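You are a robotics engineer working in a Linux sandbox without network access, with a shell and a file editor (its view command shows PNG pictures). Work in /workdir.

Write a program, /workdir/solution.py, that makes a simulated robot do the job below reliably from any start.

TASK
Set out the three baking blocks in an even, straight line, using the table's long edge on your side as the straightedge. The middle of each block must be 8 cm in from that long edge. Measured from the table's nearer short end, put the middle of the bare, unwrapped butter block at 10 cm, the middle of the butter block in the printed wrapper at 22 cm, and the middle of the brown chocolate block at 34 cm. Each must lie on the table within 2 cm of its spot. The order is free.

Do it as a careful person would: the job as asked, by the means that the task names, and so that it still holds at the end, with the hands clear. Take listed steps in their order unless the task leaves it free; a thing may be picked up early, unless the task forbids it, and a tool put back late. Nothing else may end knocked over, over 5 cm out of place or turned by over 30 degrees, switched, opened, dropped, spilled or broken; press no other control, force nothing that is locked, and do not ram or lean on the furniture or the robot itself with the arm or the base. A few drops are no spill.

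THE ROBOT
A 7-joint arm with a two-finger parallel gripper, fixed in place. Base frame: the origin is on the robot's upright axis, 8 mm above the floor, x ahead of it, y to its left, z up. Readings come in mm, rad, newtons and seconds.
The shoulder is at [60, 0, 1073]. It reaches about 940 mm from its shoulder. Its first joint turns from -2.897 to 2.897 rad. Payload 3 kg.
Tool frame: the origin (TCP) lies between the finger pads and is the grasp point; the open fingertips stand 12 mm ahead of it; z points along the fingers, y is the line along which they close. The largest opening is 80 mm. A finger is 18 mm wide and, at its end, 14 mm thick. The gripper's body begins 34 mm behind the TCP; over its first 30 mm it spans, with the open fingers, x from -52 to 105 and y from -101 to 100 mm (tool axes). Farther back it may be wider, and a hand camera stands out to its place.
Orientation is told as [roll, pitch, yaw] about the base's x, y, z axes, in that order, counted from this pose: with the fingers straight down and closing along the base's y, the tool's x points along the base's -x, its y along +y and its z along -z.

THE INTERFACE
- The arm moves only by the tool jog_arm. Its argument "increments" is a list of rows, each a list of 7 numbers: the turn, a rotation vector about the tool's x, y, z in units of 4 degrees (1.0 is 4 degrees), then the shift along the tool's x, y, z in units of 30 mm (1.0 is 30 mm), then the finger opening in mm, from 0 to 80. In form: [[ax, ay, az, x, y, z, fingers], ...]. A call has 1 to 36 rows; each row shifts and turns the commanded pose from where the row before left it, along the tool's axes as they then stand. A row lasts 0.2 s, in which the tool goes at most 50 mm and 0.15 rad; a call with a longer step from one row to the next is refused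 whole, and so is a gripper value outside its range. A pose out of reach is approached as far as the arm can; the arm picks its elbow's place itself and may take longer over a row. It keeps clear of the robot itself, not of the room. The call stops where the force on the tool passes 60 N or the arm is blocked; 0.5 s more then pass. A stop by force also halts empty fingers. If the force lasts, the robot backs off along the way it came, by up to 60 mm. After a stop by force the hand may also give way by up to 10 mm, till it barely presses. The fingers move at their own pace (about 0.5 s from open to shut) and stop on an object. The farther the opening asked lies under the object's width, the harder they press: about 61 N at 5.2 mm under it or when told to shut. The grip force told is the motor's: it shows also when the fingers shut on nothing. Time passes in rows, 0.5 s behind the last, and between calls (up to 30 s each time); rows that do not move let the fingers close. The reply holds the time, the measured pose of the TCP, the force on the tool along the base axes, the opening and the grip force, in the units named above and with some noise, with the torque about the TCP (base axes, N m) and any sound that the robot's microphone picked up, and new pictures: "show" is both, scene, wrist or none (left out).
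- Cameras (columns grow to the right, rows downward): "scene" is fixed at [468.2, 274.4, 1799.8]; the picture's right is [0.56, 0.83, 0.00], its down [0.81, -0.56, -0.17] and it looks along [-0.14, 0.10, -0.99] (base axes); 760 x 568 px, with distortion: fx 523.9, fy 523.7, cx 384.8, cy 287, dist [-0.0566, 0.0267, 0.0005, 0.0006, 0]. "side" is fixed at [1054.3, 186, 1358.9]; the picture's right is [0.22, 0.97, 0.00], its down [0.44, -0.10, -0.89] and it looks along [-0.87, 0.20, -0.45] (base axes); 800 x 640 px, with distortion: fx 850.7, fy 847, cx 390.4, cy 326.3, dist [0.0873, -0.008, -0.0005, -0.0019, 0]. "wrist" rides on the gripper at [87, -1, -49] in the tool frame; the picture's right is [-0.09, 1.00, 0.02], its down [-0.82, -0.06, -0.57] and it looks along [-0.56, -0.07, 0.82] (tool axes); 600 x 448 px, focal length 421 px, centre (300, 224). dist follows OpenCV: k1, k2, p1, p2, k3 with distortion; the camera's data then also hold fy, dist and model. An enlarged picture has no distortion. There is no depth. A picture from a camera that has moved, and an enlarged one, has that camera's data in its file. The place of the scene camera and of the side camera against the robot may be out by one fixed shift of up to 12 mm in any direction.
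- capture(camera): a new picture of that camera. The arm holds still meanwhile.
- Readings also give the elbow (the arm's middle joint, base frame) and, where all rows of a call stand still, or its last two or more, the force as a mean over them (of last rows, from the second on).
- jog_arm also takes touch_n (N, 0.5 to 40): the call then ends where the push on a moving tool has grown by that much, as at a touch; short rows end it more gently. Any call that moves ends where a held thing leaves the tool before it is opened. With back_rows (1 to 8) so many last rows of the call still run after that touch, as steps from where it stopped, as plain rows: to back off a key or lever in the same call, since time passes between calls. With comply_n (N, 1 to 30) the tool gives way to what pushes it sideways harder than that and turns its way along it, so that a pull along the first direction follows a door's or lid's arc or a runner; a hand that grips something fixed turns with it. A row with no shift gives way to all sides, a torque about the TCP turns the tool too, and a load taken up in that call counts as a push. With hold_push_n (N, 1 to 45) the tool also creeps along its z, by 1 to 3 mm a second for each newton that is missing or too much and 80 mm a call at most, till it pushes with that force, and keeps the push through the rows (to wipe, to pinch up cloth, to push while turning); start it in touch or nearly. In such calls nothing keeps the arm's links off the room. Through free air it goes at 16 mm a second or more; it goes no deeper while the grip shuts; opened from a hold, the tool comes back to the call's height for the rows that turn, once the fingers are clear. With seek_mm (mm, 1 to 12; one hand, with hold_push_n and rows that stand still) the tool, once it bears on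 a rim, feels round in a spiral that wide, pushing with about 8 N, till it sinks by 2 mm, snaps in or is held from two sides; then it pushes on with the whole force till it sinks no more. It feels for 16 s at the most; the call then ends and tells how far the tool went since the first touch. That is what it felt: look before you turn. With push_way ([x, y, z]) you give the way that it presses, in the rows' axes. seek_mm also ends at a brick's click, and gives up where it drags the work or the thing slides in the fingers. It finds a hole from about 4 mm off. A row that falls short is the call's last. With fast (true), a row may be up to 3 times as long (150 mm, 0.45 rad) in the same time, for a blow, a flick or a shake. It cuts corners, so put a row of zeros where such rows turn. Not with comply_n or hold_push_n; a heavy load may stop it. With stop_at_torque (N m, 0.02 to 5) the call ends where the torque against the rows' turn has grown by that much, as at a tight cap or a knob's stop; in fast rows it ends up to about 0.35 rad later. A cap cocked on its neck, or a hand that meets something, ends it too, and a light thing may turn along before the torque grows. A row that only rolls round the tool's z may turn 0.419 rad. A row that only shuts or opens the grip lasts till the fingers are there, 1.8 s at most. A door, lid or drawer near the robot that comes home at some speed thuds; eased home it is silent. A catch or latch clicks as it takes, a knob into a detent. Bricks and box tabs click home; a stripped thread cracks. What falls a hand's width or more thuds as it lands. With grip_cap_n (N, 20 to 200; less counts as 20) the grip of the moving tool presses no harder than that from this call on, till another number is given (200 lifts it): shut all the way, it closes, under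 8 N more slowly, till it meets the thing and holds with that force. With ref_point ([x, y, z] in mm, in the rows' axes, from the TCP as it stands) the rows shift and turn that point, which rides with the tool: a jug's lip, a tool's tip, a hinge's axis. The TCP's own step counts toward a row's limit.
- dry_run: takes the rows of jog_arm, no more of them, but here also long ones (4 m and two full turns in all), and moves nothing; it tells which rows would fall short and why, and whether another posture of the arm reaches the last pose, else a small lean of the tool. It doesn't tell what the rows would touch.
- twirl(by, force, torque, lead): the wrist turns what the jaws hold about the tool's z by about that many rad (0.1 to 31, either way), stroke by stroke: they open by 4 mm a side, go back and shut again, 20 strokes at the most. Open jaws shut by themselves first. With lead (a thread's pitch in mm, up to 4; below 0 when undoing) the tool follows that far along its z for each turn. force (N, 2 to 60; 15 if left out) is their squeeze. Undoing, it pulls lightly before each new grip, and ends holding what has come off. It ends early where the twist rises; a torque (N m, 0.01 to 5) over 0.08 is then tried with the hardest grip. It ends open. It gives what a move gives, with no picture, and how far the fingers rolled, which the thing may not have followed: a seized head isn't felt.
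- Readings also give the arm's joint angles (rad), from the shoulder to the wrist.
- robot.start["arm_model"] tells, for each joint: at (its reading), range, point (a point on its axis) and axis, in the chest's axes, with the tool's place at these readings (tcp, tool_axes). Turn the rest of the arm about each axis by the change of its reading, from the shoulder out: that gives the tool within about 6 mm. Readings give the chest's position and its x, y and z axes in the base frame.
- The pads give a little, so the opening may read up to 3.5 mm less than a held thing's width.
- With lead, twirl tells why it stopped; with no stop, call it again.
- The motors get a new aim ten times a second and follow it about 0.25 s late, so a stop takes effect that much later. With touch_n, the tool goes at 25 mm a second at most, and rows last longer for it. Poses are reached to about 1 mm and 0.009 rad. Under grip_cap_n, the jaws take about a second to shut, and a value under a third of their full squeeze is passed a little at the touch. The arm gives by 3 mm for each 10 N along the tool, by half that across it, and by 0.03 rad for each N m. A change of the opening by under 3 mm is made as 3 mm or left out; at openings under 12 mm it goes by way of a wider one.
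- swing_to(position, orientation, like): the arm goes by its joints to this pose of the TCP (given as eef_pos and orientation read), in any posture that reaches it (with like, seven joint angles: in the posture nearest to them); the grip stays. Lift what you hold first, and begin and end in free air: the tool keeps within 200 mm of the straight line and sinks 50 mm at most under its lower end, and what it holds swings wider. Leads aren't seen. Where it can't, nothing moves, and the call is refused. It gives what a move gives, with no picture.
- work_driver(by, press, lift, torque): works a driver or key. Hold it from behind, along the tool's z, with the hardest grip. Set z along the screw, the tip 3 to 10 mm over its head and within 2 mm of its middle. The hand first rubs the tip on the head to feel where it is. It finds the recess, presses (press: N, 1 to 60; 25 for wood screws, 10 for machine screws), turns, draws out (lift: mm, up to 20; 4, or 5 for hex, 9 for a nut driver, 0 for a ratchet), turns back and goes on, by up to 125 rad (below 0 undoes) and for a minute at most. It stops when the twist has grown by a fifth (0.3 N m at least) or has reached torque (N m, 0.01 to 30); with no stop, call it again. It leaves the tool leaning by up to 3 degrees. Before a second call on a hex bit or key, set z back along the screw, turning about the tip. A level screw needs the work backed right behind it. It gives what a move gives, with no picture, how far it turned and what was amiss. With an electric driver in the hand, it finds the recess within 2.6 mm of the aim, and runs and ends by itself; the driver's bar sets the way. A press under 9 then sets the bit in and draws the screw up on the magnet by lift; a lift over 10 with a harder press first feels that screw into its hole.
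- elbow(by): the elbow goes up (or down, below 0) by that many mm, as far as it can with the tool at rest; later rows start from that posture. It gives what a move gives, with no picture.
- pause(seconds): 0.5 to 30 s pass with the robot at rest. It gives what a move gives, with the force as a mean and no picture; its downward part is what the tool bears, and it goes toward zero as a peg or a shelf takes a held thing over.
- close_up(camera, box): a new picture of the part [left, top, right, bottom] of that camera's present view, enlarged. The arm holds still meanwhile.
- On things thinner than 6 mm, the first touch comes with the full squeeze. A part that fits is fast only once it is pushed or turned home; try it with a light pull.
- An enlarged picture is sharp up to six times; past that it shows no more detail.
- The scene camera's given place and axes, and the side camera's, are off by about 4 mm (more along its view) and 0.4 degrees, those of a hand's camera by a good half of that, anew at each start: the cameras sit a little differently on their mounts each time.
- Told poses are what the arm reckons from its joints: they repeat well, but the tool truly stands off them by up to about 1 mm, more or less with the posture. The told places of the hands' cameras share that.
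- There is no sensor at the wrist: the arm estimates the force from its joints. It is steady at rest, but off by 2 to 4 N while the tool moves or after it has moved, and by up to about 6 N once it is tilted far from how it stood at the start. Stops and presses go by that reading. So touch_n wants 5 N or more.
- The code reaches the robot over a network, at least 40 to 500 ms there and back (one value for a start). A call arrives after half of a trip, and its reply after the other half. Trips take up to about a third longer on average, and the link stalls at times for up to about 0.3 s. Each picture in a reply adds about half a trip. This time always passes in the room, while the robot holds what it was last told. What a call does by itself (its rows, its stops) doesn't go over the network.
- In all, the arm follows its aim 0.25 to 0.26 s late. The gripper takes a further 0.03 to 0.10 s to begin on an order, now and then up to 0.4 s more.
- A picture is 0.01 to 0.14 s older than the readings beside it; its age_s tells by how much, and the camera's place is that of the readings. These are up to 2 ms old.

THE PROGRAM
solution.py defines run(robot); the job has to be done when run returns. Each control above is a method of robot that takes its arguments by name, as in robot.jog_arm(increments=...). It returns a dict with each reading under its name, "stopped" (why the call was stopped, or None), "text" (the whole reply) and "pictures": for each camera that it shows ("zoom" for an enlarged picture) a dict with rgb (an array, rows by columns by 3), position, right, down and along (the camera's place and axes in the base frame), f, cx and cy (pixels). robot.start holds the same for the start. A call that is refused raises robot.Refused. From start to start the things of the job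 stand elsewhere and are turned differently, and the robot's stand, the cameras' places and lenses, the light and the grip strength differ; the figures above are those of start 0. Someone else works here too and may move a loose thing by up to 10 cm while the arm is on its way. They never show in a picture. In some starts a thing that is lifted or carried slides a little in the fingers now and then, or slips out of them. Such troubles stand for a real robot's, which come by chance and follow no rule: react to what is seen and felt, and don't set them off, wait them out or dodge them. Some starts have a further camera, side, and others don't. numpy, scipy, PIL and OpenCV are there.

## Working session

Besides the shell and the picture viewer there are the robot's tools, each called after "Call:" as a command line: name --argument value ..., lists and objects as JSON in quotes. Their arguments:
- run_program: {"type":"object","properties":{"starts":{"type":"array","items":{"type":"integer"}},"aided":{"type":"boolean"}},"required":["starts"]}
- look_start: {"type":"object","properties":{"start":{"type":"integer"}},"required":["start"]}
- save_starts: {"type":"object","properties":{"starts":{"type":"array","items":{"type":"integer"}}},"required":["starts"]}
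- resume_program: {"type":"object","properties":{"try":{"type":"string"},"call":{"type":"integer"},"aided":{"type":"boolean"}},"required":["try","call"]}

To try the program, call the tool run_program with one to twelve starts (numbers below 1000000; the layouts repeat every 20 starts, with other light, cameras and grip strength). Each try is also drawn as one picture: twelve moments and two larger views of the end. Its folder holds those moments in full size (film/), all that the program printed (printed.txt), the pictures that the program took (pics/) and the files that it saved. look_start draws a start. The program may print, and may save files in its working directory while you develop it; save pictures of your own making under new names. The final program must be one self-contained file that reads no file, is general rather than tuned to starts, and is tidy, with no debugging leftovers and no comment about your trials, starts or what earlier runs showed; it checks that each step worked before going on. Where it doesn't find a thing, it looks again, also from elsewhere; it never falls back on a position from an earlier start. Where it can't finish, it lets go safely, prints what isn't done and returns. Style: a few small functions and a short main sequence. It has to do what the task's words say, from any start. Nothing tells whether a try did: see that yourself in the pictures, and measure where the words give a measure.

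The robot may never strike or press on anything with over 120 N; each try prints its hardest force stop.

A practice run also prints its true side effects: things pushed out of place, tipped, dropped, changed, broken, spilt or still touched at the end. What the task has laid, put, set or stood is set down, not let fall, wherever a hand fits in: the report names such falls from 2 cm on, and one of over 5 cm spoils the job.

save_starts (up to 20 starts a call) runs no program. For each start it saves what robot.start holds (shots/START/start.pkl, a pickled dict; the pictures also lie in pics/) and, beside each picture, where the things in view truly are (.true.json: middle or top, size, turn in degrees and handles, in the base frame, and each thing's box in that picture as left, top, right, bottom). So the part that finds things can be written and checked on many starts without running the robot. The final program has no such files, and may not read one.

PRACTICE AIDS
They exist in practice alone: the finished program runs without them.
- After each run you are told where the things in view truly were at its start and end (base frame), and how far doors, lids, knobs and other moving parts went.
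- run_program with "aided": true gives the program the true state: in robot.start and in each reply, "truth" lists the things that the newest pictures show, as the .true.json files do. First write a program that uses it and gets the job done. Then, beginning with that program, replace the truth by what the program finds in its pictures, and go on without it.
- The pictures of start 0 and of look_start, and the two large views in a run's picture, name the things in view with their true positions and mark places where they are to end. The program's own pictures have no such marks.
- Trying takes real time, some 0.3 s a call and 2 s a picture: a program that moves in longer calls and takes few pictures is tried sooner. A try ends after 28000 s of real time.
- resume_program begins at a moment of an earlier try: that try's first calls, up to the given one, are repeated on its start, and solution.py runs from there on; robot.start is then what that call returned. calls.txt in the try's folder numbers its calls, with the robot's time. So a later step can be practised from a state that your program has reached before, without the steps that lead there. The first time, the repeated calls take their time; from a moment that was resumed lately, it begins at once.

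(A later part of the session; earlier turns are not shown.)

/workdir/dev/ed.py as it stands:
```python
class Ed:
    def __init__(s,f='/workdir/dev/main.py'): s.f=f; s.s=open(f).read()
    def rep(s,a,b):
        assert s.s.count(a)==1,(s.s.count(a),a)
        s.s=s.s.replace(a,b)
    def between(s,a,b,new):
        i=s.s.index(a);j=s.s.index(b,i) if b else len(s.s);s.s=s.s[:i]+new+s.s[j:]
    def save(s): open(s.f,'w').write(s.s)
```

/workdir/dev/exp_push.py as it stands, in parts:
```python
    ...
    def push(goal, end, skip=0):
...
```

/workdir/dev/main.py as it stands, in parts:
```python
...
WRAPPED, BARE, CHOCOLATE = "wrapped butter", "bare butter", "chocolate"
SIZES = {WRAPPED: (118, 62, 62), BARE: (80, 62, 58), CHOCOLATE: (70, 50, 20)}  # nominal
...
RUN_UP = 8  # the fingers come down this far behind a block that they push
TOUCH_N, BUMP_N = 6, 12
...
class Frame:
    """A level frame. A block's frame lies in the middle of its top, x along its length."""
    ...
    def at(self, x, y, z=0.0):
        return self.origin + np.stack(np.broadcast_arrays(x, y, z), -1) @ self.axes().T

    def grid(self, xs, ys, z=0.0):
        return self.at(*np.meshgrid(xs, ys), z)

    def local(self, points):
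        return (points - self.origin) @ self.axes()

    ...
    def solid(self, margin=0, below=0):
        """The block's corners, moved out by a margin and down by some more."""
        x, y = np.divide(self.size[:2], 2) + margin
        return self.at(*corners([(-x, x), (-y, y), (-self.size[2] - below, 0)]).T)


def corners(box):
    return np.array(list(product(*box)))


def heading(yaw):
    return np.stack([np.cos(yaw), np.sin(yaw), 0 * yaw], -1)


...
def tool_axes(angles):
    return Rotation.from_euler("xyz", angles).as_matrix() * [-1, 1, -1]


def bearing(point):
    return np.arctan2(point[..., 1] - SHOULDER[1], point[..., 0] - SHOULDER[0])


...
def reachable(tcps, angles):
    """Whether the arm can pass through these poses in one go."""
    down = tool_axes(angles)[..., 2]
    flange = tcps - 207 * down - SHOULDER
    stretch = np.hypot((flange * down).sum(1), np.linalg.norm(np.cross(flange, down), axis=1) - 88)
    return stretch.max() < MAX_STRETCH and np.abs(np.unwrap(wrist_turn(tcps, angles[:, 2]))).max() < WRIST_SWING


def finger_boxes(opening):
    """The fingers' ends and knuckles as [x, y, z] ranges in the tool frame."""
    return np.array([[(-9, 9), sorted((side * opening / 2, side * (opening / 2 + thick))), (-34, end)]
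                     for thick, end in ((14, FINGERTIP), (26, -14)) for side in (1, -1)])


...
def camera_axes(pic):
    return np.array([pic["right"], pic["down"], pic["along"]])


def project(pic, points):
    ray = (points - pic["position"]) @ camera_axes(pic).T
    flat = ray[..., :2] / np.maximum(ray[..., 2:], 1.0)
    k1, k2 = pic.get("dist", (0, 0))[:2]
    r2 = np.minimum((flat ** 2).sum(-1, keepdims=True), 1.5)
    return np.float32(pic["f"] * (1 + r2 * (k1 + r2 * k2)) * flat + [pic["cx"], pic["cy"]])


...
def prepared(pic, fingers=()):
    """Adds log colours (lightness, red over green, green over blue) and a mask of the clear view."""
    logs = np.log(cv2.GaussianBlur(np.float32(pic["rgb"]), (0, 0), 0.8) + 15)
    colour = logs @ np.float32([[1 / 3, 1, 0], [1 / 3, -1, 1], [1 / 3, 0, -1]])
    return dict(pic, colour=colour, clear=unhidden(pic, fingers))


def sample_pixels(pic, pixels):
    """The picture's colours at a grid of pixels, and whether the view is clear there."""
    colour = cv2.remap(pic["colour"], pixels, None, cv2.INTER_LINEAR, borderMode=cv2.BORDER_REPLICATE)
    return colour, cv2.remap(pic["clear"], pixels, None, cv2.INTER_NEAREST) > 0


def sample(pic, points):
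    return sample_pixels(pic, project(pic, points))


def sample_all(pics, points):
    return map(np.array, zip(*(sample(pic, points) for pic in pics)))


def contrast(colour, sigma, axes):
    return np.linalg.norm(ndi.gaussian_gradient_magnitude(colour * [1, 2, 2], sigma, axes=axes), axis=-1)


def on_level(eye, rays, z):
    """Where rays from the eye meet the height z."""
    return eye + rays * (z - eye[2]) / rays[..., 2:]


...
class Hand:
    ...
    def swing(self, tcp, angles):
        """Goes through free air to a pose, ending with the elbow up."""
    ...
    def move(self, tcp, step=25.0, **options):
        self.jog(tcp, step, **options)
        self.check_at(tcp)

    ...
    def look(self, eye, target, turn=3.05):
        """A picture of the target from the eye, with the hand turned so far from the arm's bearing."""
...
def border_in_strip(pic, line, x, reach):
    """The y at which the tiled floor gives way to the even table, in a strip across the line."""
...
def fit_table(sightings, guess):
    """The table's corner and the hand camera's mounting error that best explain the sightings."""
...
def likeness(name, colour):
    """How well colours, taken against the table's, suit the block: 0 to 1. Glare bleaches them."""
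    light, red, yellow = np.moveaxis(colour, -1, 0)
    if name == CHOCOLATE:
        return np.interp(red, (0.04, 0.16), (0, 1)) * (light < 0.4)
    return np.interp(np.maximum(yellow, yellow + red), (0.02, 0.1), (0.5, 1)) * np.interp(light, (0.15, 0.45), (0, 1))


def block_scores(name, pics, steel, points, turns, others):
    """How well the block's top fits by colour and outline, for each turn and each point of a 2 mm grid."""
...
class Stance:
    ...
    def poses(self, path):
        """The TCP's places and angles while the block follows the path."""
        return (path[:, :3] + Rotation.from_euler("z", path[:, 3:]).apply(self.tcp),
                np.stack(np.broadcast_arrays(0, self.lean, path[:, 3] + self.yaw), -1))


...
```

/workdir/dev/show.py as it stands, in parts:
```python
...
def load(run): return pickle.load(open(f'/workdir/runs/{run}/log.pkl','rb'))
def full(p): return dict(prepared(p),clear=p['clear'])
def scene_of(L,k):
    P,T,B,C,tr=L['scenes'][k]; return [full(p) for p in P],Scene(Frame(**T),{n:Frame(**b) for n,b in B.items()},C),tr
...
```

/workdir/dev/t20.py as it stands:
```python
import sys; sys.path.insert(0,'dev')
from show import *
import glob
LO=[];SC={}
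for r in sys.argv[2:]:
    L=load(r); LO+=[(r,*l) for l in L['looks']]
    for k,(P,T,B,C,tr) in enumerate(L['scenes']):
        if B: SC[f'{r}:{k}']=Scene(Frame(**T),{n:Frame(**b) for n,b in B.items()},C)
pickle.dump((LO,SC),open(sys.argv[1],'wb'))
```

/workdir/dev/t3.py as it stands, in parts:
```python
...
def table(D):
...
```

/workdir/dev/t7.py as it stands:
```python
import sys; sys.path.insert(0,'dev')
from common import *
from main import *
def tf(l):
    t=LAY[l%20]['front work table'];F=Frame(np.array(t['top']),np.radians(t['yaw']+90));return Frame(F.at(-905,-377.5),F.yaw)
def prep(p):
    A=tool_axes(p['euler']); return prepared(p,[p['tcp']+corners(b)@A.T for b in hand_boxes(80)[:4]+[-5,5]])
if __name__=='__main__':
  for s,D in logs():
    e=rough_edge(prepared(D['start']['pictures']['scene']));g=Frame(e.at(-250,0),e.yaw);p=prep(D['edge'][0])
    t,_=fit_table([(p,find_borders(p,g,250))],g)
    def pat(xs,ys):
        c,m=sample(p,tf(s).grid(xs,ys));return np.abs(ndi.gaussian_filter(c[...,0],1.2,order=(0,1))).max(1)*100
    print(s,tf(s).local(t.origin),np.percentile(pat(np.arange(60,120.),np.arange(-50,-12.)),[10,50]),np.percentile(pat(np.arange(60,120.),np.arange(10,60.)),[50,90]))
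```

```bash
cd /workdir; cat > dev/t25.py <<'E'
import sys,json,glob; sys.path.insert(0,'dev')
from show import *
from PIL import Image
def views(r):
    L=load(r); T,_=fit_table(L['fit'][0][0],Frame(**L['fit'][0][1])); clear=L['fit'][0][0][0][0]['clear']; out=[]
    for f in sorted(glob.glob(f'runs/{r}/pics/*_wrist.png'))[2:7]:
        j=json.load(open(f[:-3]+'json')); p={k:(np.array(v) if isinstance(v,list) else v) for k,v in j.items()}; p['rgb']=np.array(Image.open(f).convert('RGB'))
        out.append(dict(p,clear=clear))
    return T,Frame(**L['table']),out
if __name__=='__main__':
    D={r[5:]:views(r[5:]) for r in sorted(glob.glob('runs/02[34678]_*'))}
    pickle.dump(D,open('dev/corners.pkl','wb'))
E
python3 dev/t25.py; cat > dev/t26.py <<'E'
import sys; sys.path.insert(0,'dev')
from show import *
D=pickle.load(open('dev/corners.pkl','rb')); ims=[]
for r,(T,F,P) in D.items():
    row=[]
    for k,p in enumerate(map(full,P)):
        end = Frame(T.origin, T.yaw - T.way * np.pi / 2, way=-T.way); im=p['rgb'][...,::-1].copy(); n=[]
        for line,xs,reach in ((T,np.arange(40.,380,10),70),(end,np.arange(55.,260,10),60)):
            ys = np.array([border_in_strip(p, line, x, reach) for x in xs])
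            level = ys - np.linspace(-0.08, 0.08, 17)[:, None] * xs
            n.append((np.abs(level[:, None] - level[..., None]) < 2).reshape(-1, len(xs)).sum(1).max())
            for x,y in zip(xs,ys): cv2.circle(im,tuple(np.int32(project(p,line.at(x,0 if np.isnan(y) else y)))),2,(0,0,255) if np.isnan(y) else (0,255,0),-1)
        row.append(f'{n[0]:2d}/{n[1]:2d}')
        if min(n)<5 and r>'028': cv2.putText(im,f'{r} {k}',(5,20),0,.7,(0,255,0)); ims.append(cv2.resize(im,None,fx=.8,fy=.8))
    print(r,*row)
ims+=[ims[0]*0]*(-len(ims)%3)
cv2.imwrite('dev/b.png',np.vstack([np.hstack(ims[i:i+3]) for i in range(0,len(ims),3)]))
E
python3 dev/t26.py
```

```text
023_start0  8/ 8  6/15 16/21  9/ 6 15/10
023_start1  7/ 9  3/14 23/17  8/12 16/13
023_start2 10/ 7  6/12 20/17  7/10 15/10
023_start3  8/ 7 14/14 24/17  9/12 16/ 7
024_start10  8/ 8 17/16 31/20 10/ 8 14/ 7
024_start11 10/ 9  9/17 29/21 10/ 7 15/ 9
024_start4  9/ 9 16/17 30/20 11/16 18/ 9
024_start5  5/11 10/15 26/21  9/ 9 17/ 6
024_start6 13/ 7 14/13 21/19  8/12 16/12
024_start7 10/ 8 14/13 22/21  8/11 15/ 8
024_start8  5/ 7 14/13 24/18  8/ 7 14/ 5
024_start9  8/ 9  9/16 27/20 10/ 9 16/ 8
026_start15 10/10 15/18 27/21 11/ 6 14/ 8
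026_start18  5/11  8/14 30/13 10/ 3 10/ 6
026_start19  5/ 6  6/13 27/15  8/ 5 11/ 6
026_start2 10/ 7  5/12 20/17  7/10 15/11
026_start6 12/ 8 14/13 21/19  8/12 16/12
026_start9  7/ 9  9/15 27/20 10/ 9 17/ 8
027_start12  9/ 9 16/17 31/21 11/11 18/ 9
027_start13 10/ 9  8/15 26/21 10/14 16/13
027_start14 10/ 8  8/14 23/20  9/13 16/12
027_start16 11/ 9 16/15 31/20 10/13 19/11
027_start17  7/ 9  6/16 28/14 10/ 2  9/ 8
027_start19  5/ 6  6/13 27/16  8/ 5 11/ 6
027_start2 10/ 7  5/12 20/17  7/10 15/10
027_start9  8/ 9  9/15 27/20 10/10 17/ 8
028_start3000  4/ 8  8/11 17/19  7/ 6 14/ 5
028_start3001 12/ 9 16/16 29/21 10/13 19/14
028_start3003  4/ 8 10/15 26/21 10/ 5 11/ 6
028_start3004  4/ 7  5/13 23/17  8/ 4 11/ 6
028_start3005  7/12 16/17 27/21 11/15 18/ 9
028_start3007  8/ 6  5/13 21/16  8/ 6 15/ 9
028_start3008  5/ 8  6/15 26/15 10/ 3  9/ 7
028_start3009  6/ 9  9/14 28/21  9/ 8 16/ 6
028_start3010  7/ 9 11/17 30/21 11/ 4  9/ 9
028_start3011 14/ 9 16/16 28/20 10/14 16/10
028_start3029  9/ 8 16/15 31/21  9/13 16/11
028_start3049 10/ 8 15/16 26/21 10/11 16/ 9
```

View /workdir/dev/b.png

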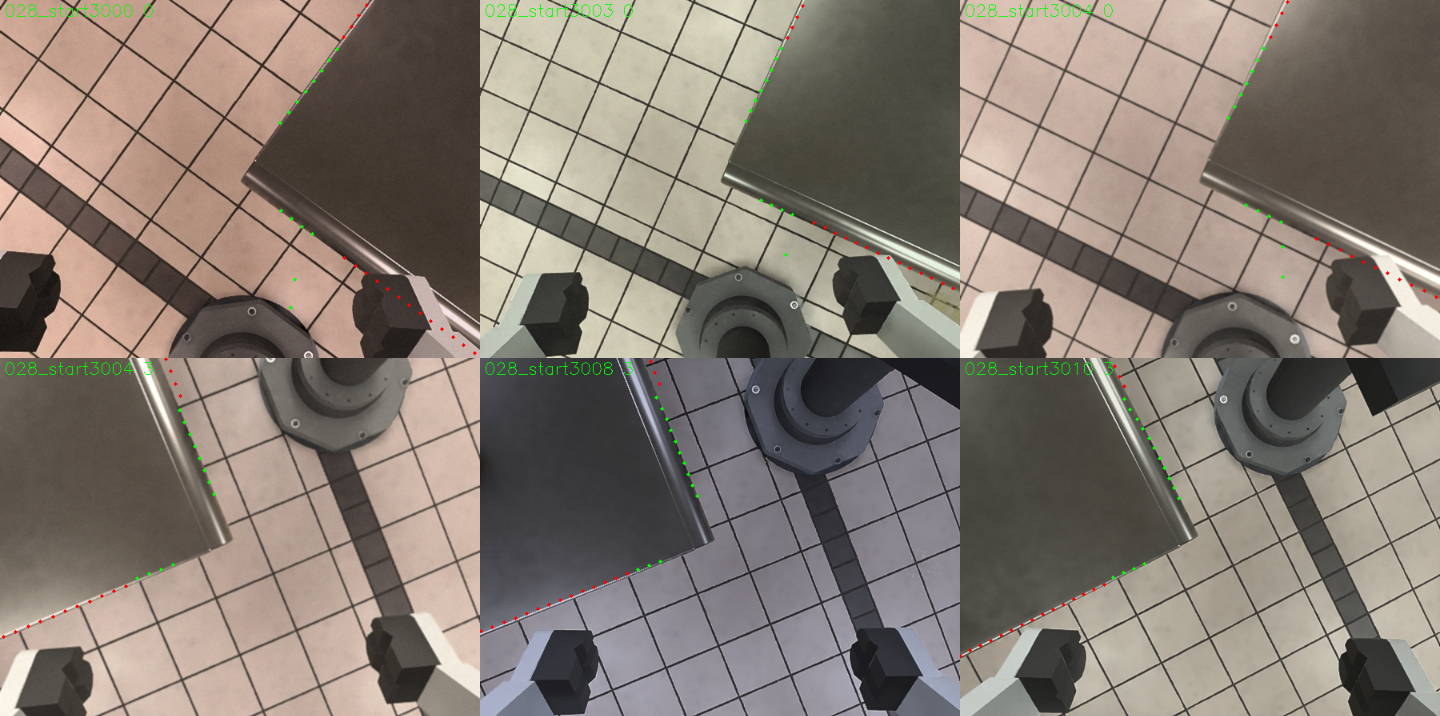

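```bash
cd /workdir; python3 - <<'E'
import sys; sys.path.insert(0,'dev')
from show import *
np.set_printoptions(precision=2,suppress=True,linewidth=200)
P,S,_=scene_of(load('028_start3007'),0); table=S.table
colours, seen = sample_all(P, table.grid(np.arange(20, 600, 10), np.arange(40, 240, 10)))
steel = np.median(colours[seen], axis=0); print(steel)
for n,b in S.blocks.items():
    c,m=sample_all(P,b.grid(np.linspace(-20,20,9),np.linspace(-20,20,9))); print(n,[np.median(x[y],0)-steel for x,y in zip(c,m) if y.any()])
ims=[cv2.resize(p['rgb'][...,::-1],None,fx=.6,fy=.6) for p in P]; ims+=[ims[0]*0]*2
cv2.imwrite('dev/b.png',np.vstack([np.hstack(ims[i:i+4]) for i in range(0,12,4)]))
E
```

```text
[4.83 0.11 0.14]
wrapped butter [array([ 0.67, -0.1 ,  0.1 ], dtype=float32), array([ 0.67, -0.11,  0.08], dtype=float32), array([ 0.73, -0.11, -0.06], dtype=float32), array([ 0.69, -0.11,  0.05], dtype=float32), array([ 0.7 , -0.11,  0.03], dtype=float32), array([ 0.7 , -0.11, -0.03], dtype=float32)]
bare butter [array([ 0.76, -0.11, -0.14], dtype=float32), array([ 0.76, -0.11, -0.14], dtype=float32), array([ 0.71, -0.11,  0.  ], dtype=float32), array([ 0.76, -0.11, -0.14], dtype=float32), array([ 0.72, -0.11, -0.03], dtype=float32), array([ 0.76, -0.11, -0.14], dtype=float32), array([ 0.74, -0.11, -0.07], dtype=float32), array([ 0.73, -0.11, -0.05], dtype=float32), array([ 0.76, -0.11, -0.14], dtype=float32)]
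chocolate [array([-0.19,  0.22,  0.01], dtype=float32), array([-0.38,  0.24,  0.02], dtype=float32), array([-0.3 ,  0.22,  0.02], dtype=float32), array([-0.53,  0.28,  0.04], dtype=float32), array([-0.4 ,  0.27,  0.05], dtype=float32), array([-0.49,  0.28,  0.04], dtype=float32), array([-0.3 ,  0.25,  0.04], dtype=float32), array([-0.22,  0.16, -0.03], dtype=float32), array([-0.45,  0.26,  0.04], dtype=float32), array([-0.2 ,  0.19, -0.02], dtype=float32)]
```

View /workdir/dev/b.png

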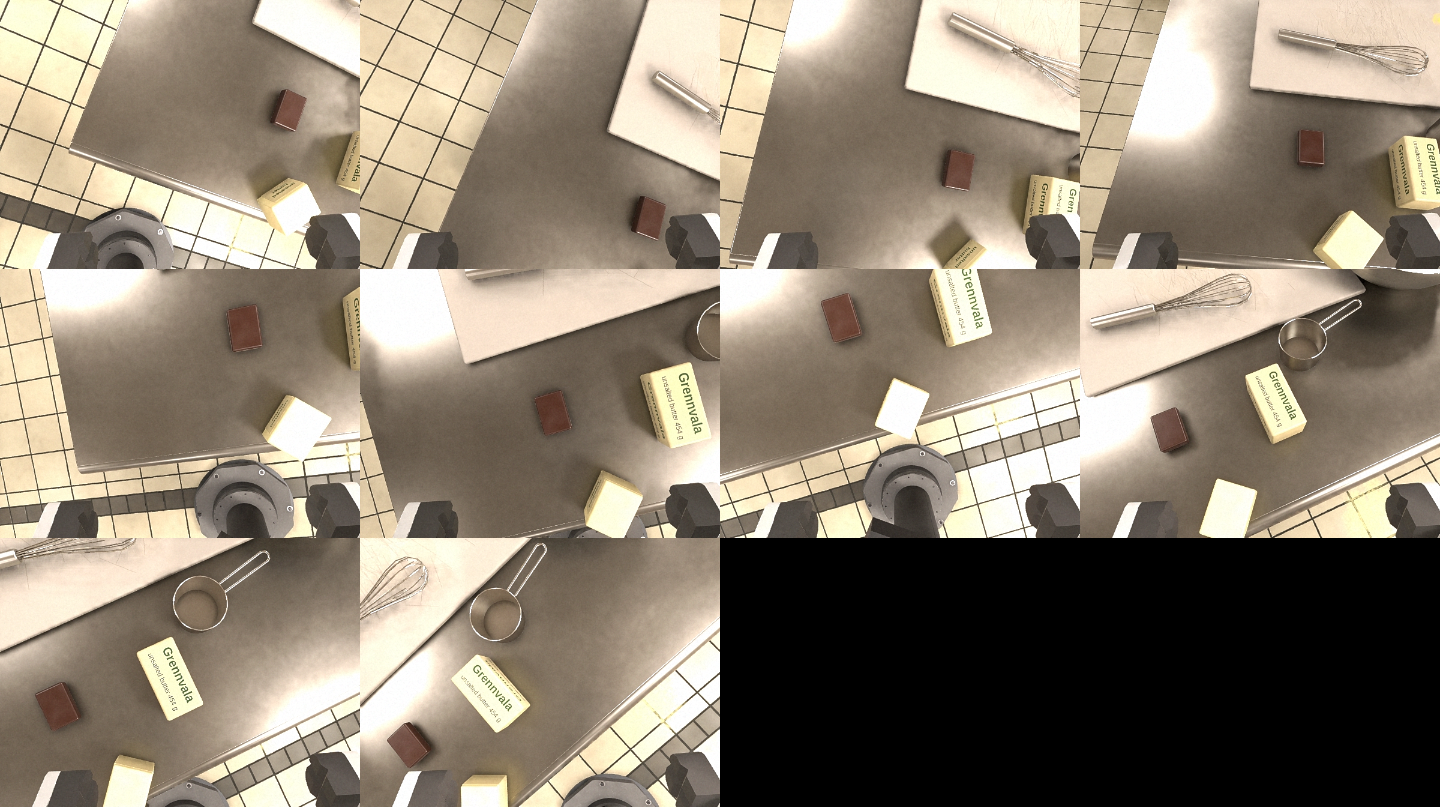

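```bash
cd /workdir; python3 - <<'E'
import sys,glob; sys.path.insert(0,'dev')
from show import *
from PIL import Image
m=lambda f:np.median(np.array(Image.open(f).convert('RGB')).reshape(-1,3),0)
A=np.array([m(f) for f in glob.glob('shots/*/pics/*wrist.png')]); print(len(A),np.percentile(A.mean(1),[0,2,10,50,90,98,100]))
print([(f.split('/')[1][9:],round(m(f).mean())) for f in sorted(glob.glob('runs/02[3478]*/pics/000_wrist.png'))])
D={}
for r in sorted(glob.glob('runs/02[3478]_*'))+['runs/026_start15','runs/026_start18']:
    r=r[5:]; L=load(r)
    for k in (0,-1):
        if k and r in('024_start4','024_start6'): continue
        P,T,B,C,tr=L['scenes'][k]; D[f'{r}:{k}']=(P,Frame(**T),{n:Frame(**b) for n,b in B.items()})
pickle.dump(D,open('dev/surveys.pkl','wb'))
E
cat > dev/t27.py <<'E'
import sys; sys.path.insert(0,'dev')
from show import *
import main
D=pickle.load(open('dev/surveys.pkl','rb'))
np.set_printoptions(precision=2,suppress=True,linewidth=200)
xs, ys = np.arange(-40, 900, 2.0), np.arange(-60, 530, 2.0); turns=np.radians(np.arange(-90,90,5)); ST=[0]
def ev(label,gain=1,keys=None):
    R={n:[] for n in SIZES}
    for key in keys or D:
        P,table,B=D[key]
        P=[full(dict(p,rgb=(p['rgb']*float(gain)).clip(0,255))) for p in P]
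        colours, seen = sample_all(P, table.grid(np.arange(20, 600, 10), np.arange(40, 240, 10)))
        ST[0]=steel = np.median(colours[seen], axis=0)
        for n,b in B.items():
            pts=table.grid(xs,ys,SIZES[n][2]); s=main.block_scores(n,P,steel,pts,turns,[o for o in B.values() if o is not b]).max(0)*np.outer(ys>8,xs>8)
            d=np.linalg.norm(pts-b.origin,axis=-1); f=s*(d>15); R[n].append((s[d<8].max(),f.max(),key,table.local(pts.reshape(-1,3)[f.argmax()])[:2].round()))
    for n,r in R.items():
        w=min(r,key=lambda x:x[0]/x[1]); print(label,gain,n[0],'true min %.2f false max %.2f'%(min(x[0] for x in r),max(x[1] for x in r)),'worst %.2f/%.2f'%w[:2],*w[2:],flush=True)
old=main.likeness
def sat(name,colour):
    if name==CHOCOLATE: return old(name,colour)
    return np.maximum(old(name,colour),np.interp(colour[...,0]+ST[0][0],(5.45,5.55),(0,float(sys.argv[2]))))
if __name__=='__main__':
    if sys.argv[1]=='sat': main.likeness=sat
    ev(sys.argv[1]); ev(sys.argv[1],1.3,[k for k in D if k.endswith(':0')])
E
export OMP_NUM_THREADS=1; (python3 dev/t27.py old > /tmp/o1 & python3 dev/t27.py sat 0.85 > /tmp/o2; wait); cat /tmp/o1 /tmp/o2
```

```text
100 [ 87.3  92.6 100.8 118.2 140.  149.4 157.3]
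[('0', 123), ('1', 128), ('2', 106), ('3', 106), ('10', 115), ('11', 87), ('4', 122), ('5', 125), ('6', 145), ('7', 121), ('8', 91), ('9', 116), ('12', 99), ('13', 98), ('14', 116), ('16', 122), ('17', 93), ('19', 123), ('2', 106), ('9', 116), ('3000', 86), ('3001', 125), ('3003', 128), ('3004', 114), ('3005', 114), ('3007', 167), ('3008', 109), ('3009', 126), ('3010', 140), ('3011', 151), ('3029', 120), ('3049', 117)]
old 1 w true min 0.46 false max 0.55 worst 0.81/0.55 027_start17:0 [620.  68.]
old 1 b true min 0.29 false max 0.54 worst 0.29/0.19 028_start3007:0 [392.  34.]
old 1 c true min 0.31 false max 0.43 worst 0.32/0.24 027_start9:0 [ 70. 344.]
old 1.3 w true min 0.32 false max 0.56 worst 0.34/0.25 028_start3029:0 [448.  16.]
old 1.3 b true min 0.27 false max 0.41 worst 0.32/0.22 028_start3011:0 [516.  42.]
old 1.3 c true min 0.30 false max 0.44 worst 0.30/0.23 024_start9:0 [ 70. 342.]
sat 1 w true min 0.50 false max 0.55 worst 0.81/0.55 027_start17:0 [620.  68.]
sat 1 b true min 0.57 false max 0.54 worst 0.85/0.53 023_start0:-1 [116.  80.]
sat 1 c true min 0.31 false max 0.43 worst 0.32/0.24 027_start9:0 [ 70. 344.]
sat 1.3 w true min 0.49 false max 0.56 worst 0.49/0.36 028_start3029:0 [448.  16.]
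sat 1.3 b true min 0.50 false max 0.41 worst 0.56/0.35 024_start9:0 [892. 376.]
sat 1.3 c true min 0.30 false max 0.44 worst 0.30/0.23 024_start9:0 [ 70. 342.]
```

```bash
cd /workdir; python3 - <<'E'
import sys; sys.path.insert(0,'dev')
from ed import Ed
e=Ed()
e.between('def likeness(','def block_scores','''def likeness(name, colour, steel):
    """How well colours, taken against the table's, suit the block: 0 to 1. Glare bleaches them."""
    light, red, yellow = np.moveaxis(colour - steel, -1, 0)
    if name == CHOCOLATE:
        return np.interp(red, (0.04, 0.16), (0, 1)) * (light < 0.4)
    buttery = np.interp(np.maximum(yellow, yellow + red), (0.02, 0.1), (0.5, 1)) * np.interp(light, (0.15, 0.45), (0, 1))
    return np.maximum(buttery, np.interp(colour[..., 0] - BURNT_OUT, (0, 0.1), (0, 0.85)))


''')
e.rep("likeness(name, colours - steel)","likeness(name, colours, steel)")
e.rep("TOUCH_N, BUMP_N = 6, 12\n","HOVER = 100  # over the table, clear of what stands on it\nTOUCH_N, BUMP_N = 6, 12\nBURNT_OUT = 5.45  # the log lightness from which a picture loses its colours\n")
e.rep('''    def effort(self):''','''    def way_in(self, stance):
        """The TCP's places before the push: high over the block, close over it, over the run-up and at its start."""
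        (tcp,), (angles,) = stance.poses(self.path[:1])
        top, down, start = self.path[0, :3], tool_axes(angles)[:, 2], tcp - RUN_UP * heading(self.path[0, 3])
        level = top[2] - self.size[2] + HOVER
        high = on_level(top, down, level + 120) - 40 * heading(bearing(top))
        return np.array([high, on_level(top, down, level), on_level(start, down, level), start])

    def effort(self):''')
e.rep("        if reachable(tcps, angles):\n","        if reachable(tcps, angles) and reachable(push.way_in(stance), angles[:1]):\n")
e.between('    (tcp,), (angles,) = stance.poses(push.path[:1])\n    top, down, around','    if not outline_shows','''    _, (angles,) = stance.poses(push.path[:1])
    high, close, over_start, start = push.way_in(stance)
    hand.swing(high, angles)
    hand.move((high + close) / 2)
    hand.move(close, touch_n=BUMP_N)
''')
e.rep("hand.move(on_level(start, down, clear), touch_n=BUMP_N)","hand.move(over_start, touch_n=BUMP_N)")
e.save()
E
export OMP_NUM_THREADS=1; sed -i 's/s\*(d>15)/s*(d>50)/' dev/t27.py
python3 dev/t20.py dev/r28.pkl $(ls runs | grep -E '^02[78]_')
(python3 - <<'E' > /tmp/o1 &
import sys; sys.path.insert(0,'dev')
from t27 import *
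K=[k for k in D if k.endswith(':0')]
ev('new',1,K); ev('new',1.3,K); ev('new',.65,K)
E
python3 dev/sim.py; python3 - <<'E'
import sys; sys.path.insert(0,'dev')
from show import *
np.set_printoptions(precision=2,suppress=True,linewidth=200)
LO=pickle.load(open('dev/r28.pkl','rb'))[0]
def frac(pic,block,mode):
    outline, sharp = cv2.convexHull(project(pic, block.solid(margin=-1)))[:, 0], []
    for start, end in zip(outline, np.roll(outline, -1, axis=0)):
        length = np.linalg.norm(end - start)
        across = np.outer(np.arange(-14, 15), (end - start)[::-1] * [1, -1] / length)
        colour, seen = sample_pixels(pic, np.float32(np.linspace(start, end, int(length / 4) + 2)[:, None] + across))
        change = contrast(ndi.uniform_filter1d(colour, 3, axis=0), 1, (1,))
        sharp.extend((change.max(1) - np.median(change, axis=1) > 0.018)[seen.all(1)&(colour[...,0].min(1)<mode)])
    return np.mean(sharp)
for gain in (1,1.3,.65):
  for mode in (9,5.45):
    R=[(frac(full(dict(p,rgb=(p['rgb']*float(gain)).clip(0,255))),Frame(c,np.radians(tr[n]['yaw']),SIZES[n]),mode),np.linalg.norm(c[:2]-tr[n]['centre'][:2]),n[0]+r[9:]) for r,n,p,y,c,tr in LO]
    print(gain,mode,len(R),[(round(float(a),2),n) for a,d,n in sorted(R) if d<8][:6],[round(float(a),2) for a,d,n in R if d>8])
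E
wait); cat /tmp/o1
```

```text
L0 ok 1s b200/30(187) c45/-0(223) w327/0(31) c175/-91l-29c26(28) c40/-5(1)
L1 ok 1s b370/17(78) w332/0(75) c272/0(36) c162/-0(3) c42/1(1)
L2 ok 4s b438/-71l10c17(431) w382/-0(556) b15/-4(629) c110/-0l37c32(345) c174/0(135) c242/-91(15) c83/-6(1)
L3 ok 0s b347/-52c20(10) w317/0(10) b11/-3(9) c254/-91(7) c38/-5(1)
L4 ok 0s b387/34(45) w420/1(45) c150/1(45) c183/0l10c7(3) c42/1(1)
L5 ok 2s b386/-19(229) w323/0(248) c267/0(192) c241/-90l-10c13(22) c79/-5(1)
L6 ok 0s b304/-16(17) c372/-90l-20c14(16) c30/0(7) w284/0(3) w110/1(1)
L7 ok 1s b309/39(187) c136/0(194) c10/-1(105) w12/-6c10(99) w294/0(6) w130/5(1)
L8 ok 5s b445/38(875) c45/0l-10c13(810) w469/-2(46) c235/-1(47) c166/0l10c7(3) c43/-1(1)
L9 ok 3s b344/-52l10c7(498) w231/0(720) b11/-3(525) c90/-33l37c56P(248) c295/0l-29c26(44) c104/31(2) c41/2(1)
L10 ok 1s b435/53(76) w440/0(68) w12/-1(46) b11/3(39) c182/0(37) c168/-1(3) c43/-0(1)
L11 ok 1s b435/16(89) w361/0(88) c90/-33l10c37P(105) c196/31l-29c26(7) c68/2(1)
L13 ok 0s b284/-15(28) c269/-90(26) c29/-6(10) w348/0(4) w105/1(1)
L15 ok 2s b293/-2(234) w293/0(257) c45/0l29c20(278) c314/-0l-10c7(42) c167/1l10c7(3) c43/-1(1)
L17 ok 1s b363/-57(54) w401/0(57) b12/-4(28) c182/-89l-29c26(24) c45/-5(1)
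L18 ok 0s b381/-3(45) w321/0(50) c328/0l-29c20(45) c181/-0l10c7(3) c42/1(1)
L19 ok 7s b361/69(547) w408/0(969) b45/4(970) b8/0(585) c45/-24l29c26(515) c233/0l-10c7(48) c125/22(3) c37/2(1)
1 9 141 [(0.9, 'c19'), (0.95, 'c3009'), (0.95, 'c3003'), (0.96, 'c3008'), (0.96, 'c3000'), (0.96, 'c13')] [0.18, 0.09, 0.19]
1 5.45 141 [(0.9, 'c19'), (0.95, 'c3009'), (0.95, 'c3003'), (0.96, 'c3008'), (0.96, 'c3000'), (0.96, 'c13')] [0.2, 0.11, 0.21]
1.3 9 141 [(0.76, 'b3007'), (0.79, 'w3007'), (0.8, 'b12'), (0.87, 'b3001'), (0.9, 'b2'), (0.9, 'b12')] [0.18, 0.07, 0.16]
1.3 5.45 141 [(0.9, 'c19'), (0.96, 'c3009'), (0.96, 'c3003'), (0.96, 'c13'), (0.96, 'c3009'), (0.96, 'c3029')] [0.27, 0.15, 0.2]
0.65 9 141 [(0.89, 'c19'), (0.94, 'c16'), (0.95, 'c3009'), (0.95, 'c3029'), (0.95, 'c3003'), (0.95, 'c3000')] [0.18, 0.07, 0.19]
0.65 5.45 141 [(0.89, 'c19'), (0.94, 'c16'), (0.95, 'c3009'), (0.95, 'c3029'), (0.95, 'c3003'), (0.95, 'c3000')] [0.18, 0.07, 0.19]
new 1 w true min 0.56 false max 0.31 worst 0.68/0.30 027_start19:0 [628.  16.]
new 1 b true min 0.57 false max 0.33 worst 0.71/0.33 024_start7:0 [892. 350.]
new 1 c true min 0.31 false max 0.16 worst 0.51/0.16 026_start15:0 [452. 100.]
new 1.3 w true min 0.49 false max 0.32 worst 0.56/0.29 027_start19:0 [628.  16.]
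new 1.3 b true min 0.50 false max 0.35 worst 0.56/0.35 024_start9:0 [892. 376.]
new 1.3 c true min 0.30 false max 0.16 worst 0.52/0.16 026_start15:0 [452. 100.]
new 0.65 w true min 0.46 false max 0.31 worst 0.69/0.30 027_start19:0 [628.  16.]
new 0.65 b true min 0.29 false max 0.20 worst 0.29/0.11 028_start3007:0 [16. 10.]
new 0.65 c true min 0.27 false max 0.16 worst 0.47/0.16 026_start15:0 [452. 100.]
```

```bash
cd /workdir; python3 - <<'E'
import sys; sys.path.insert(0,'dev')
from ed import Ed
e=Ed()
e.rep("on_level(start, down, level), start])","on_level(start, down, top[2] + 32), start])")
e.rep('''        sharp.extend((change.max(1) - np.median(change, axis=1) > 0.018)[seen.all(1)])''','''        telling = seen.all(1) & (colour[..., 0].min(1) < BURNT_OUT)
        sharp.extend((change.max(1) - np.median(change, axis=1) > 0.018)[telling])''')
e.save()
E
export OMP_NUM_THREADS=1; (python3 dev/sim.py > /tmp/o1 &
python3 - <<'E'
import sys; sys.path.insert(0,'dev')
from show import *
import glob
D=pickle.load(open('dev/corners.pkl','rb')); TB={int(r.split('start')[1])%20:v[0] for r,v in D.items()}
H=[]
for s in list(range(20))+list(range(2000,2020)):
    S=pickle.load(open(f'shots/{s}/start.pkl','rb')); p=S['pictures']['wrist']; A=tool_axes(S['orientation']); t=np.array(S['eef_pos'])
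    q=prepared(p,[t+corners(b)@A.T for b in finger_boxes(80)+[-5,5]]); H.append((q,camera_axes(p)@A,(p['position']-t)@A,TB[s%20]))
def cnt(target,turn,h):
    out=[]
    for q,C,e,T in H:
        eye=T.at(12,12,h); up=Rotation.from_euler('z',bearing(eye)+turn); lean,_=Rotation.align_vectors(T.at(*target)-eye,up.apply(C[2]*[-1,1,-1]))
        A=tool_axes((lean*up).as_euler('xyz')); r,d,a=C@A.T; p=dict(q,position=eye,right=r,down=d,along=a)
        end = Frame(T.origin, T.yaw - np.pi / 2, way=-1); n=[]
        for line,xs in ((T,np.arange(10.,410,10)),(end,np.arange(25.,290,10))):
            m=sample(p,line.grid(xs,np.arange(-35,51,5.)))[1].all(0); n.append((np.convolve(m,np.ones(7),'valid')==7).sum())
        out.append(n+[np.degrees(np.arccos(-A[2,2]))])
    return np.min(out,0)[:2].astype(int),round(np.max(out,0)[2])
for target,turn in (((0, 0), 3.05), ((110, 110), 3.05), ((90, 60), 1.9), ((0, 0), 0.6), ((30, 30), -1.1)):
    print(target,turn,cnt(target,turn,290),cnt(target,turn,330))
for turn in (3.05,2.6,.6,-1.1):
    R=sorted(((min(c[0]),t,c) for t in product(range(-30,121,30),repeat=2) for c in [cnt(t,turn,310)]),key=lambda x:-x[0]); print(turn,[(t,*map(int,c[0]),c[1]) for _,t,c in R[:6]])
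E
wait); cat /tmp/o1
```

```text
(0, 0) 3.05 (array([3, 5]), 38) (array([4, 7]), 38)
(110, 110) 3.05 (array([0, 8]), 50) (array([ 1, 12]), 48)
(90, 60) 1.9 (array([18,  6]), 56) (array([25, 12]), 54)
(0, 0) 0.6 (array([7, 0]), 38) (array([9, 1]), 38)
(30, 30) -1.1 (array([5, 3]), 34) (array([6, 4]), 35)
3.05 [((60, 60), 11, 10, 43), ((30, 30), 7, 8, 40), ((30, 60), 7, 13, 45), ((60, 30), 11, 6, 38), ((90, 60), 12, 6, 42), ((30, 0), 7, 5, 35)]
2.6 [((120, 90), 13, 12, 53), ((90, 90), 11, 14, 53), ((90, 60), 11, 10, 48), ((60, 30), 9, 8, 42), ((120, 60), 14, 8, 49), ((60, 60), 7, 12, 48)]
0.6 [((60, 90), 9, 11, 44), ((30, 60), 8, 8, 40), ((60, 60), 12, 8, 45), ((90, 120), 9, 7, 48), ((60, 120), 6, 15, 43), ((30, 90), 5, 11, 39)]
-1.1 [((120, 120), 13, 14, 15), ((30, 90), 11, 11, 25), ((90, 90), 18, 11, 21), ((120, 90), 20, 11, 20), ((60, 90), 15, 10, 22), ((90, 120), 10, 14, 16)]
L0 ok 1s b200/30(187) c45/-0(223) w327/0(31) c175/-91l-29c26(28) c40/-5(1)
L1 ok 1s b370/17(78) w332/0(75) c272/0(36) c162/-0(3) c42/1(1)
L2 ok 4s b438/-71l10c17(431) w382/-0(556) b15/-4(629) c110/-0l37c32(345) c174/0(135) c242/-91(15) c83/-6(1)
L3 ok 0s b347/-52c20(10) w317/0(10) b11/-3(9) c254/-91(7) c38/-5(1)
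L4 ok 0s b387/34(45) w420/1(45) c150/1(45) c183/0l10c7(3) c42/1(1)
L5 ok 2s b386/-19(229) w323/0(248) c267/0(192) c241/-90l-10c13(22) c79/-5(1)
L6 ok 0s b304/-16(17) c372/-90l-20c14(16) c30/0(7) w284/0(3) w110/1(1)
L7 ok 1s b309/39(187) c136/0(194) c10/-1(105) w12/-6c10(99) w294/0(6) w130/5(1)
L8 ok 5s b445/38(875) c45/0l-10c13(810) w469/-2(46) c235/-1(47) c166/0l10c7(3) c43/-1(1)
L9 ok 3s b344/-52l10c7(498) w231/0(720) b11/-3(525) c90/-33l37c56P(248) c295/0l-29c26(44) c104/31(2) c41/2(1)
L10 ok 1s b435/53(76) w440/0(68) w12/-1(46) b11/3(39) c182/0(37) c168/-1(3) c43/-0(1)
L11 ok 1s b435/16(89) w361/0(88) c90/-33l10c37P(105) c196/31l-29c26(7) c68/2(1)
L13 ok 0s b284/-15(28) c269/-90(26) c29/-6(10) w348/0(4) w105/1(1)
L15 ok 2s b293/-2(204) w293/0(224) c45/0l29c20(250) c314/-0(40) c167/1(3) c43/-1(1)
L17 ok 1s b363/-57(54) w401/0(57) b12/-4(28) c182/-89l-29c26(24) c45/-5(1)
L18 ok 0s b381/-3(45) w321/0(50) c328/0l-29c20(45) c181/-0l10c7(3) c42/1(1)
L19 ok 7s b361/69(548) w408/0(971) b45/4(970) b8/0(585) c45/-24l29c26(515) c233/0(38) c125/22(3) c37/2(1)
```

```bash
cd /workdir; export OMP_NUM_THREADS=1; python3 - <<'E'
import sys; sys.path.insert(0,'dev')
from show import *
D=pickle.load(open('dev/corners.pkl','rb')); TB={int(r.split('start')[1])%20:v[0] for r,v in D.items()}
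H=[]
for s in list(range(20))+list(range(2000,2060)):
    S=pickle.load(open(f'shots/{s}/start.pkl','rb')); p=S['pictures']['wrist']; A=tool_axes(S['orientation']); t=np.array(S['eef_pos'])
    q=prepared(p,[t+corners(b)@A.T for b in finger_boxes(80)+[-5,5]]); H.append((q,camera_axes(p)@A,(p['position']-t)@A,TB[s%20]))
def cnt(target,turn,h):
    out=[]
    for q,C,e,T in H:
        eye=T.at(12,12,h); up=Rotation.from_euler('z',bearing(eye)+turn); lean,_=Rotation.align_vectors(T.at(*target)-eye,up.apply(C[2]*[-1,1,-1]))
        A=tool_axes((lean*up).as_euler('xyz')); r,d,a=C@A.T; p=dict(q,position=eye,right=r,down=d,along=a)
        end = Frame(T.origin, T.yaw - np.pi / 2, way=-1); n=[]
        for line,xs in ((T,np.arange(10.,410,10)),(end,np.arange(25.,290,10))):
            m=sample(p,line.grid(xs,np.arange(-35,51,5.)))[1].all(0); n.append((np.convolve(m,np.ones(7),'valid')==7).sum())
        out.append(n+[np.degrees(np.arccos(-A[2,2]))])
    return np.min(out,0)[:2].astype(int),round(np.max(out,0)[2])
for target,turn in (((60,60),3.05),((110,90),2.5),((0,0),1.9),((20,20),1.8),((60,90),1.2),((60,70),.6),((100,100),-1.1)): print(target,turn,cnt(target,turn,310))
# margin of the first, coarse look
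import glob
for r in sorted(glob.glob('runs/02[3478]_*')):
    L=load(r[5:]); (( (p,_),),g)=L['fit'][0]; T=Frame(**g); row=[]
    for gain in (1,1.3,.65):
      q=full(dict(p,rgb=(p['rgb']*float(gain)).clip(0,255))); end = Frame(T.origin, T.yaw - T.way * np.pi / 2, way=-T.way)
      for line,xs,reach in ((T,np.arange(40.,380,10),70),(end,np.arange(55.,260,10),250)):
        ys = np.array([border_in_strip(q, line, x, reach) for x in xs]); level = ys - np.linspace(-0.08, 0.08, 17)[:, None] * xs
        row.append(int((np.abs(level[:, None] - level[..., None]) < 2).reshape(-1, len(xs)).sum(1).max()))
    print(r[14:],row,len(L['fit']),end=' | ')
E
```

```text
(60, 60) 3.05 (array([ 9, 10]), 43)
(110, 90) 2.5 (array([12, 13]), 55)
(0, 0) 1.9 (array([9, 6]), 36)
(20, 20) 1.8 (array([12, 10]), 41)
(60, 90) 1.2 (array([12,  6]), 51)
(60, 70) 0.6 (array([11,  9]), 44)
(100, 100) -1.1 (array([16, 12]), 19)
0 [11, 12, 11, 12, 12, 12] 2 | 1 [12, 10, 12, 10, 12, 10] 2 | 2 [13, 13, 13, 13, 13, 13] 2 | 3 [13, 13, 13, 13, 13, 13] 2 | 10 [10, 14, 10, 15, 10, 14] 2 | 11 [15, 14, 14, 14, 15, 14] 2 | 4 [16, 12, 16, 12, 16, 12] 2 | 5 [9, 13, 9, 12, 9, 13] 2 | 6 [15, 13, 15, 12, 15, 13] 2 | 7 [15, 11, 15, 11, 15, 11] 2 | 8 [7, 12, 7, 12, 7, 12] 2 | 9 [13, 14, 13, 14, 13, 14] 2 | 12 [12, 16, 12, 16, 12, 16] 2 | 13 [16, 12, 16, 12, 16, 12] 2 | 14 [15, 14, 15, 14, 15, 14] 2 | 16 [21, 14, 21, 13, 21, 14] 2 | 17 [12, 15, 12, 15, 12, 15] 2 | 19 [8, 12, 8, 12, 8, 12] 2 | 2 [14, 13, 14, 13, 14, 13] 2 | 9 [13, 14, 13, 14, 13, 14] 2 | 3000 [8, 9, 8, 9, 8, 9] 2 | 3001 [19, 12, 19, 12, 21, 12] 2 | 3003 [9, 14, 9, 14, 9, 14] 2 | 3004 [9, 10, 9, 10, 9, 10] 2 | 3005 [12, 16, 12, 15, 11, 16] 2 | 3007 [12, 10, 12, 10, 12, 10] 2 | 3008 [10, 14, 10, 14, 10, 14] 2 | 3009 [9, 14, 9, 14, 9, 14] 2 | 3010 [12, 16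, 12, 16, 12, 16] 2 | 3011 [19, 15, 20, 15, 19, 15] 2 | 3029 [15, 13, 15, 13, 15, 13] 2 | 3049 [15, 13, 15, 13, 16, 13] 2 | 
```

```bash
cd /workdir; python3 - <<'E'
import sys; sys.path.insert(0,'dev')
from ed import Ed
e=Ed()
e.rep("(((0, 0), 3.05), ((110, 110), 3.05), ((90, 60), 1.9), ((0, 0), 0.6), ((30, 30), -1.1))","(((60, 60), 3.05), ((110, 90), 2.5), ((20, 20), 1.8), ((60, 70), 0.6), ((100, 100), -1.1))")
e.rep("table.at(12, 12, 290)","table.at(12, 12, 310)")
e.rep("hand.look(guess.at(0, 0, 400), guess.origin)","hand.look(guess.at(0, 0, 400), guess.at(50, 30))")
e.rep("MAX_STRETCH = 710","MAX_STRETCH = 714")
e.save()
E
cat dev/main.py dev/debug_tail.py > solution.py; OMP_NUM_THREADS=1 python3 dev/sim.py | cut -c1-150
```

```text
L0 ok 2s b200/30(187) c45/-0(223) w327/0(31) c175/-91l-29c26(28) c40/-5(1)
L1 ok 1s b370/17(78) w332/0(75) c272/0(36) c162/-0(3) c42/1(1)
L2 ok 4s b438/-71l10c17(431) w382/-0(556) b15/-4(629) c110/-0l37c32(345) c174/0(137) c242/-91(15) c83/-6(1)
L3 ok 0s b347/-52c20(10) w317/0(10) b11/-3(9) c254/-91(7) c38/-5(1)
L4 ok 0s b387/34(45) w420/1(45) c150/1(45) c183/0l10c7(3) c42/1(1)
L5 ok 2s b386/-19(229) w323/0(248) c267/0(192) c241/-90l-10c13(22) c79/-5(1)
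L6 ok 0s b304/-16(14) c372/-90l-10c7(13) c30/0(7) w284/0(3) w110/1(1)
L7 ok 1s b309/39(187) c136/0(194) c10/-1(105) w12/-6c10(99) w294/0(6) w130/5(1)
L8 ok 5s b445/38(875) c45/0l-10c13(810) w469/-2(43) c235/-1(41) c166/0(3) c43/-1(1)
L9 ok 3s b344/-52l10c7(448) w231/0(654) b11/-3(497) c90/-33l29c50P(243) c295/0l-29c20(37) c104/31(2) c41/2(1)
L10 ok 1s b435/53(76) w440/0(68) w12/-1(46) b11/3(39) c182/0(37) c168/-1(3) c43/-0(1)
L11 ok 1s b435/16(89) w361/0(88) c90/-33l10c37P(105) c196/31l10c13(7) c68/2(1)
L13 ok 0s b284/-15(28) c269/-90(26) c29/-6(10) w348/0(4) w105/1(1)
L15 ok 1s b293/-2(175) w293/0(194) c45/0l29c20(216) c314/-0(40) c167/1(3) c43/-1(1)
L17 ok 1s b363/-57(54) w401/0(57) b12/-4(28) c182/-89l-29c26(24) c45/-5(1)
L18 ok 0s b381/-3(45) w321/0(49) c328/0l-20c14(44) c181/-0l10c7(3) c42/1(1)
L19 ok 5s b361/69(503) w408/0(877) b45/4(881) b8/0(550) c45/-24l29c26(483) c233/0(38) c125/22(3) c37/2(1)
```

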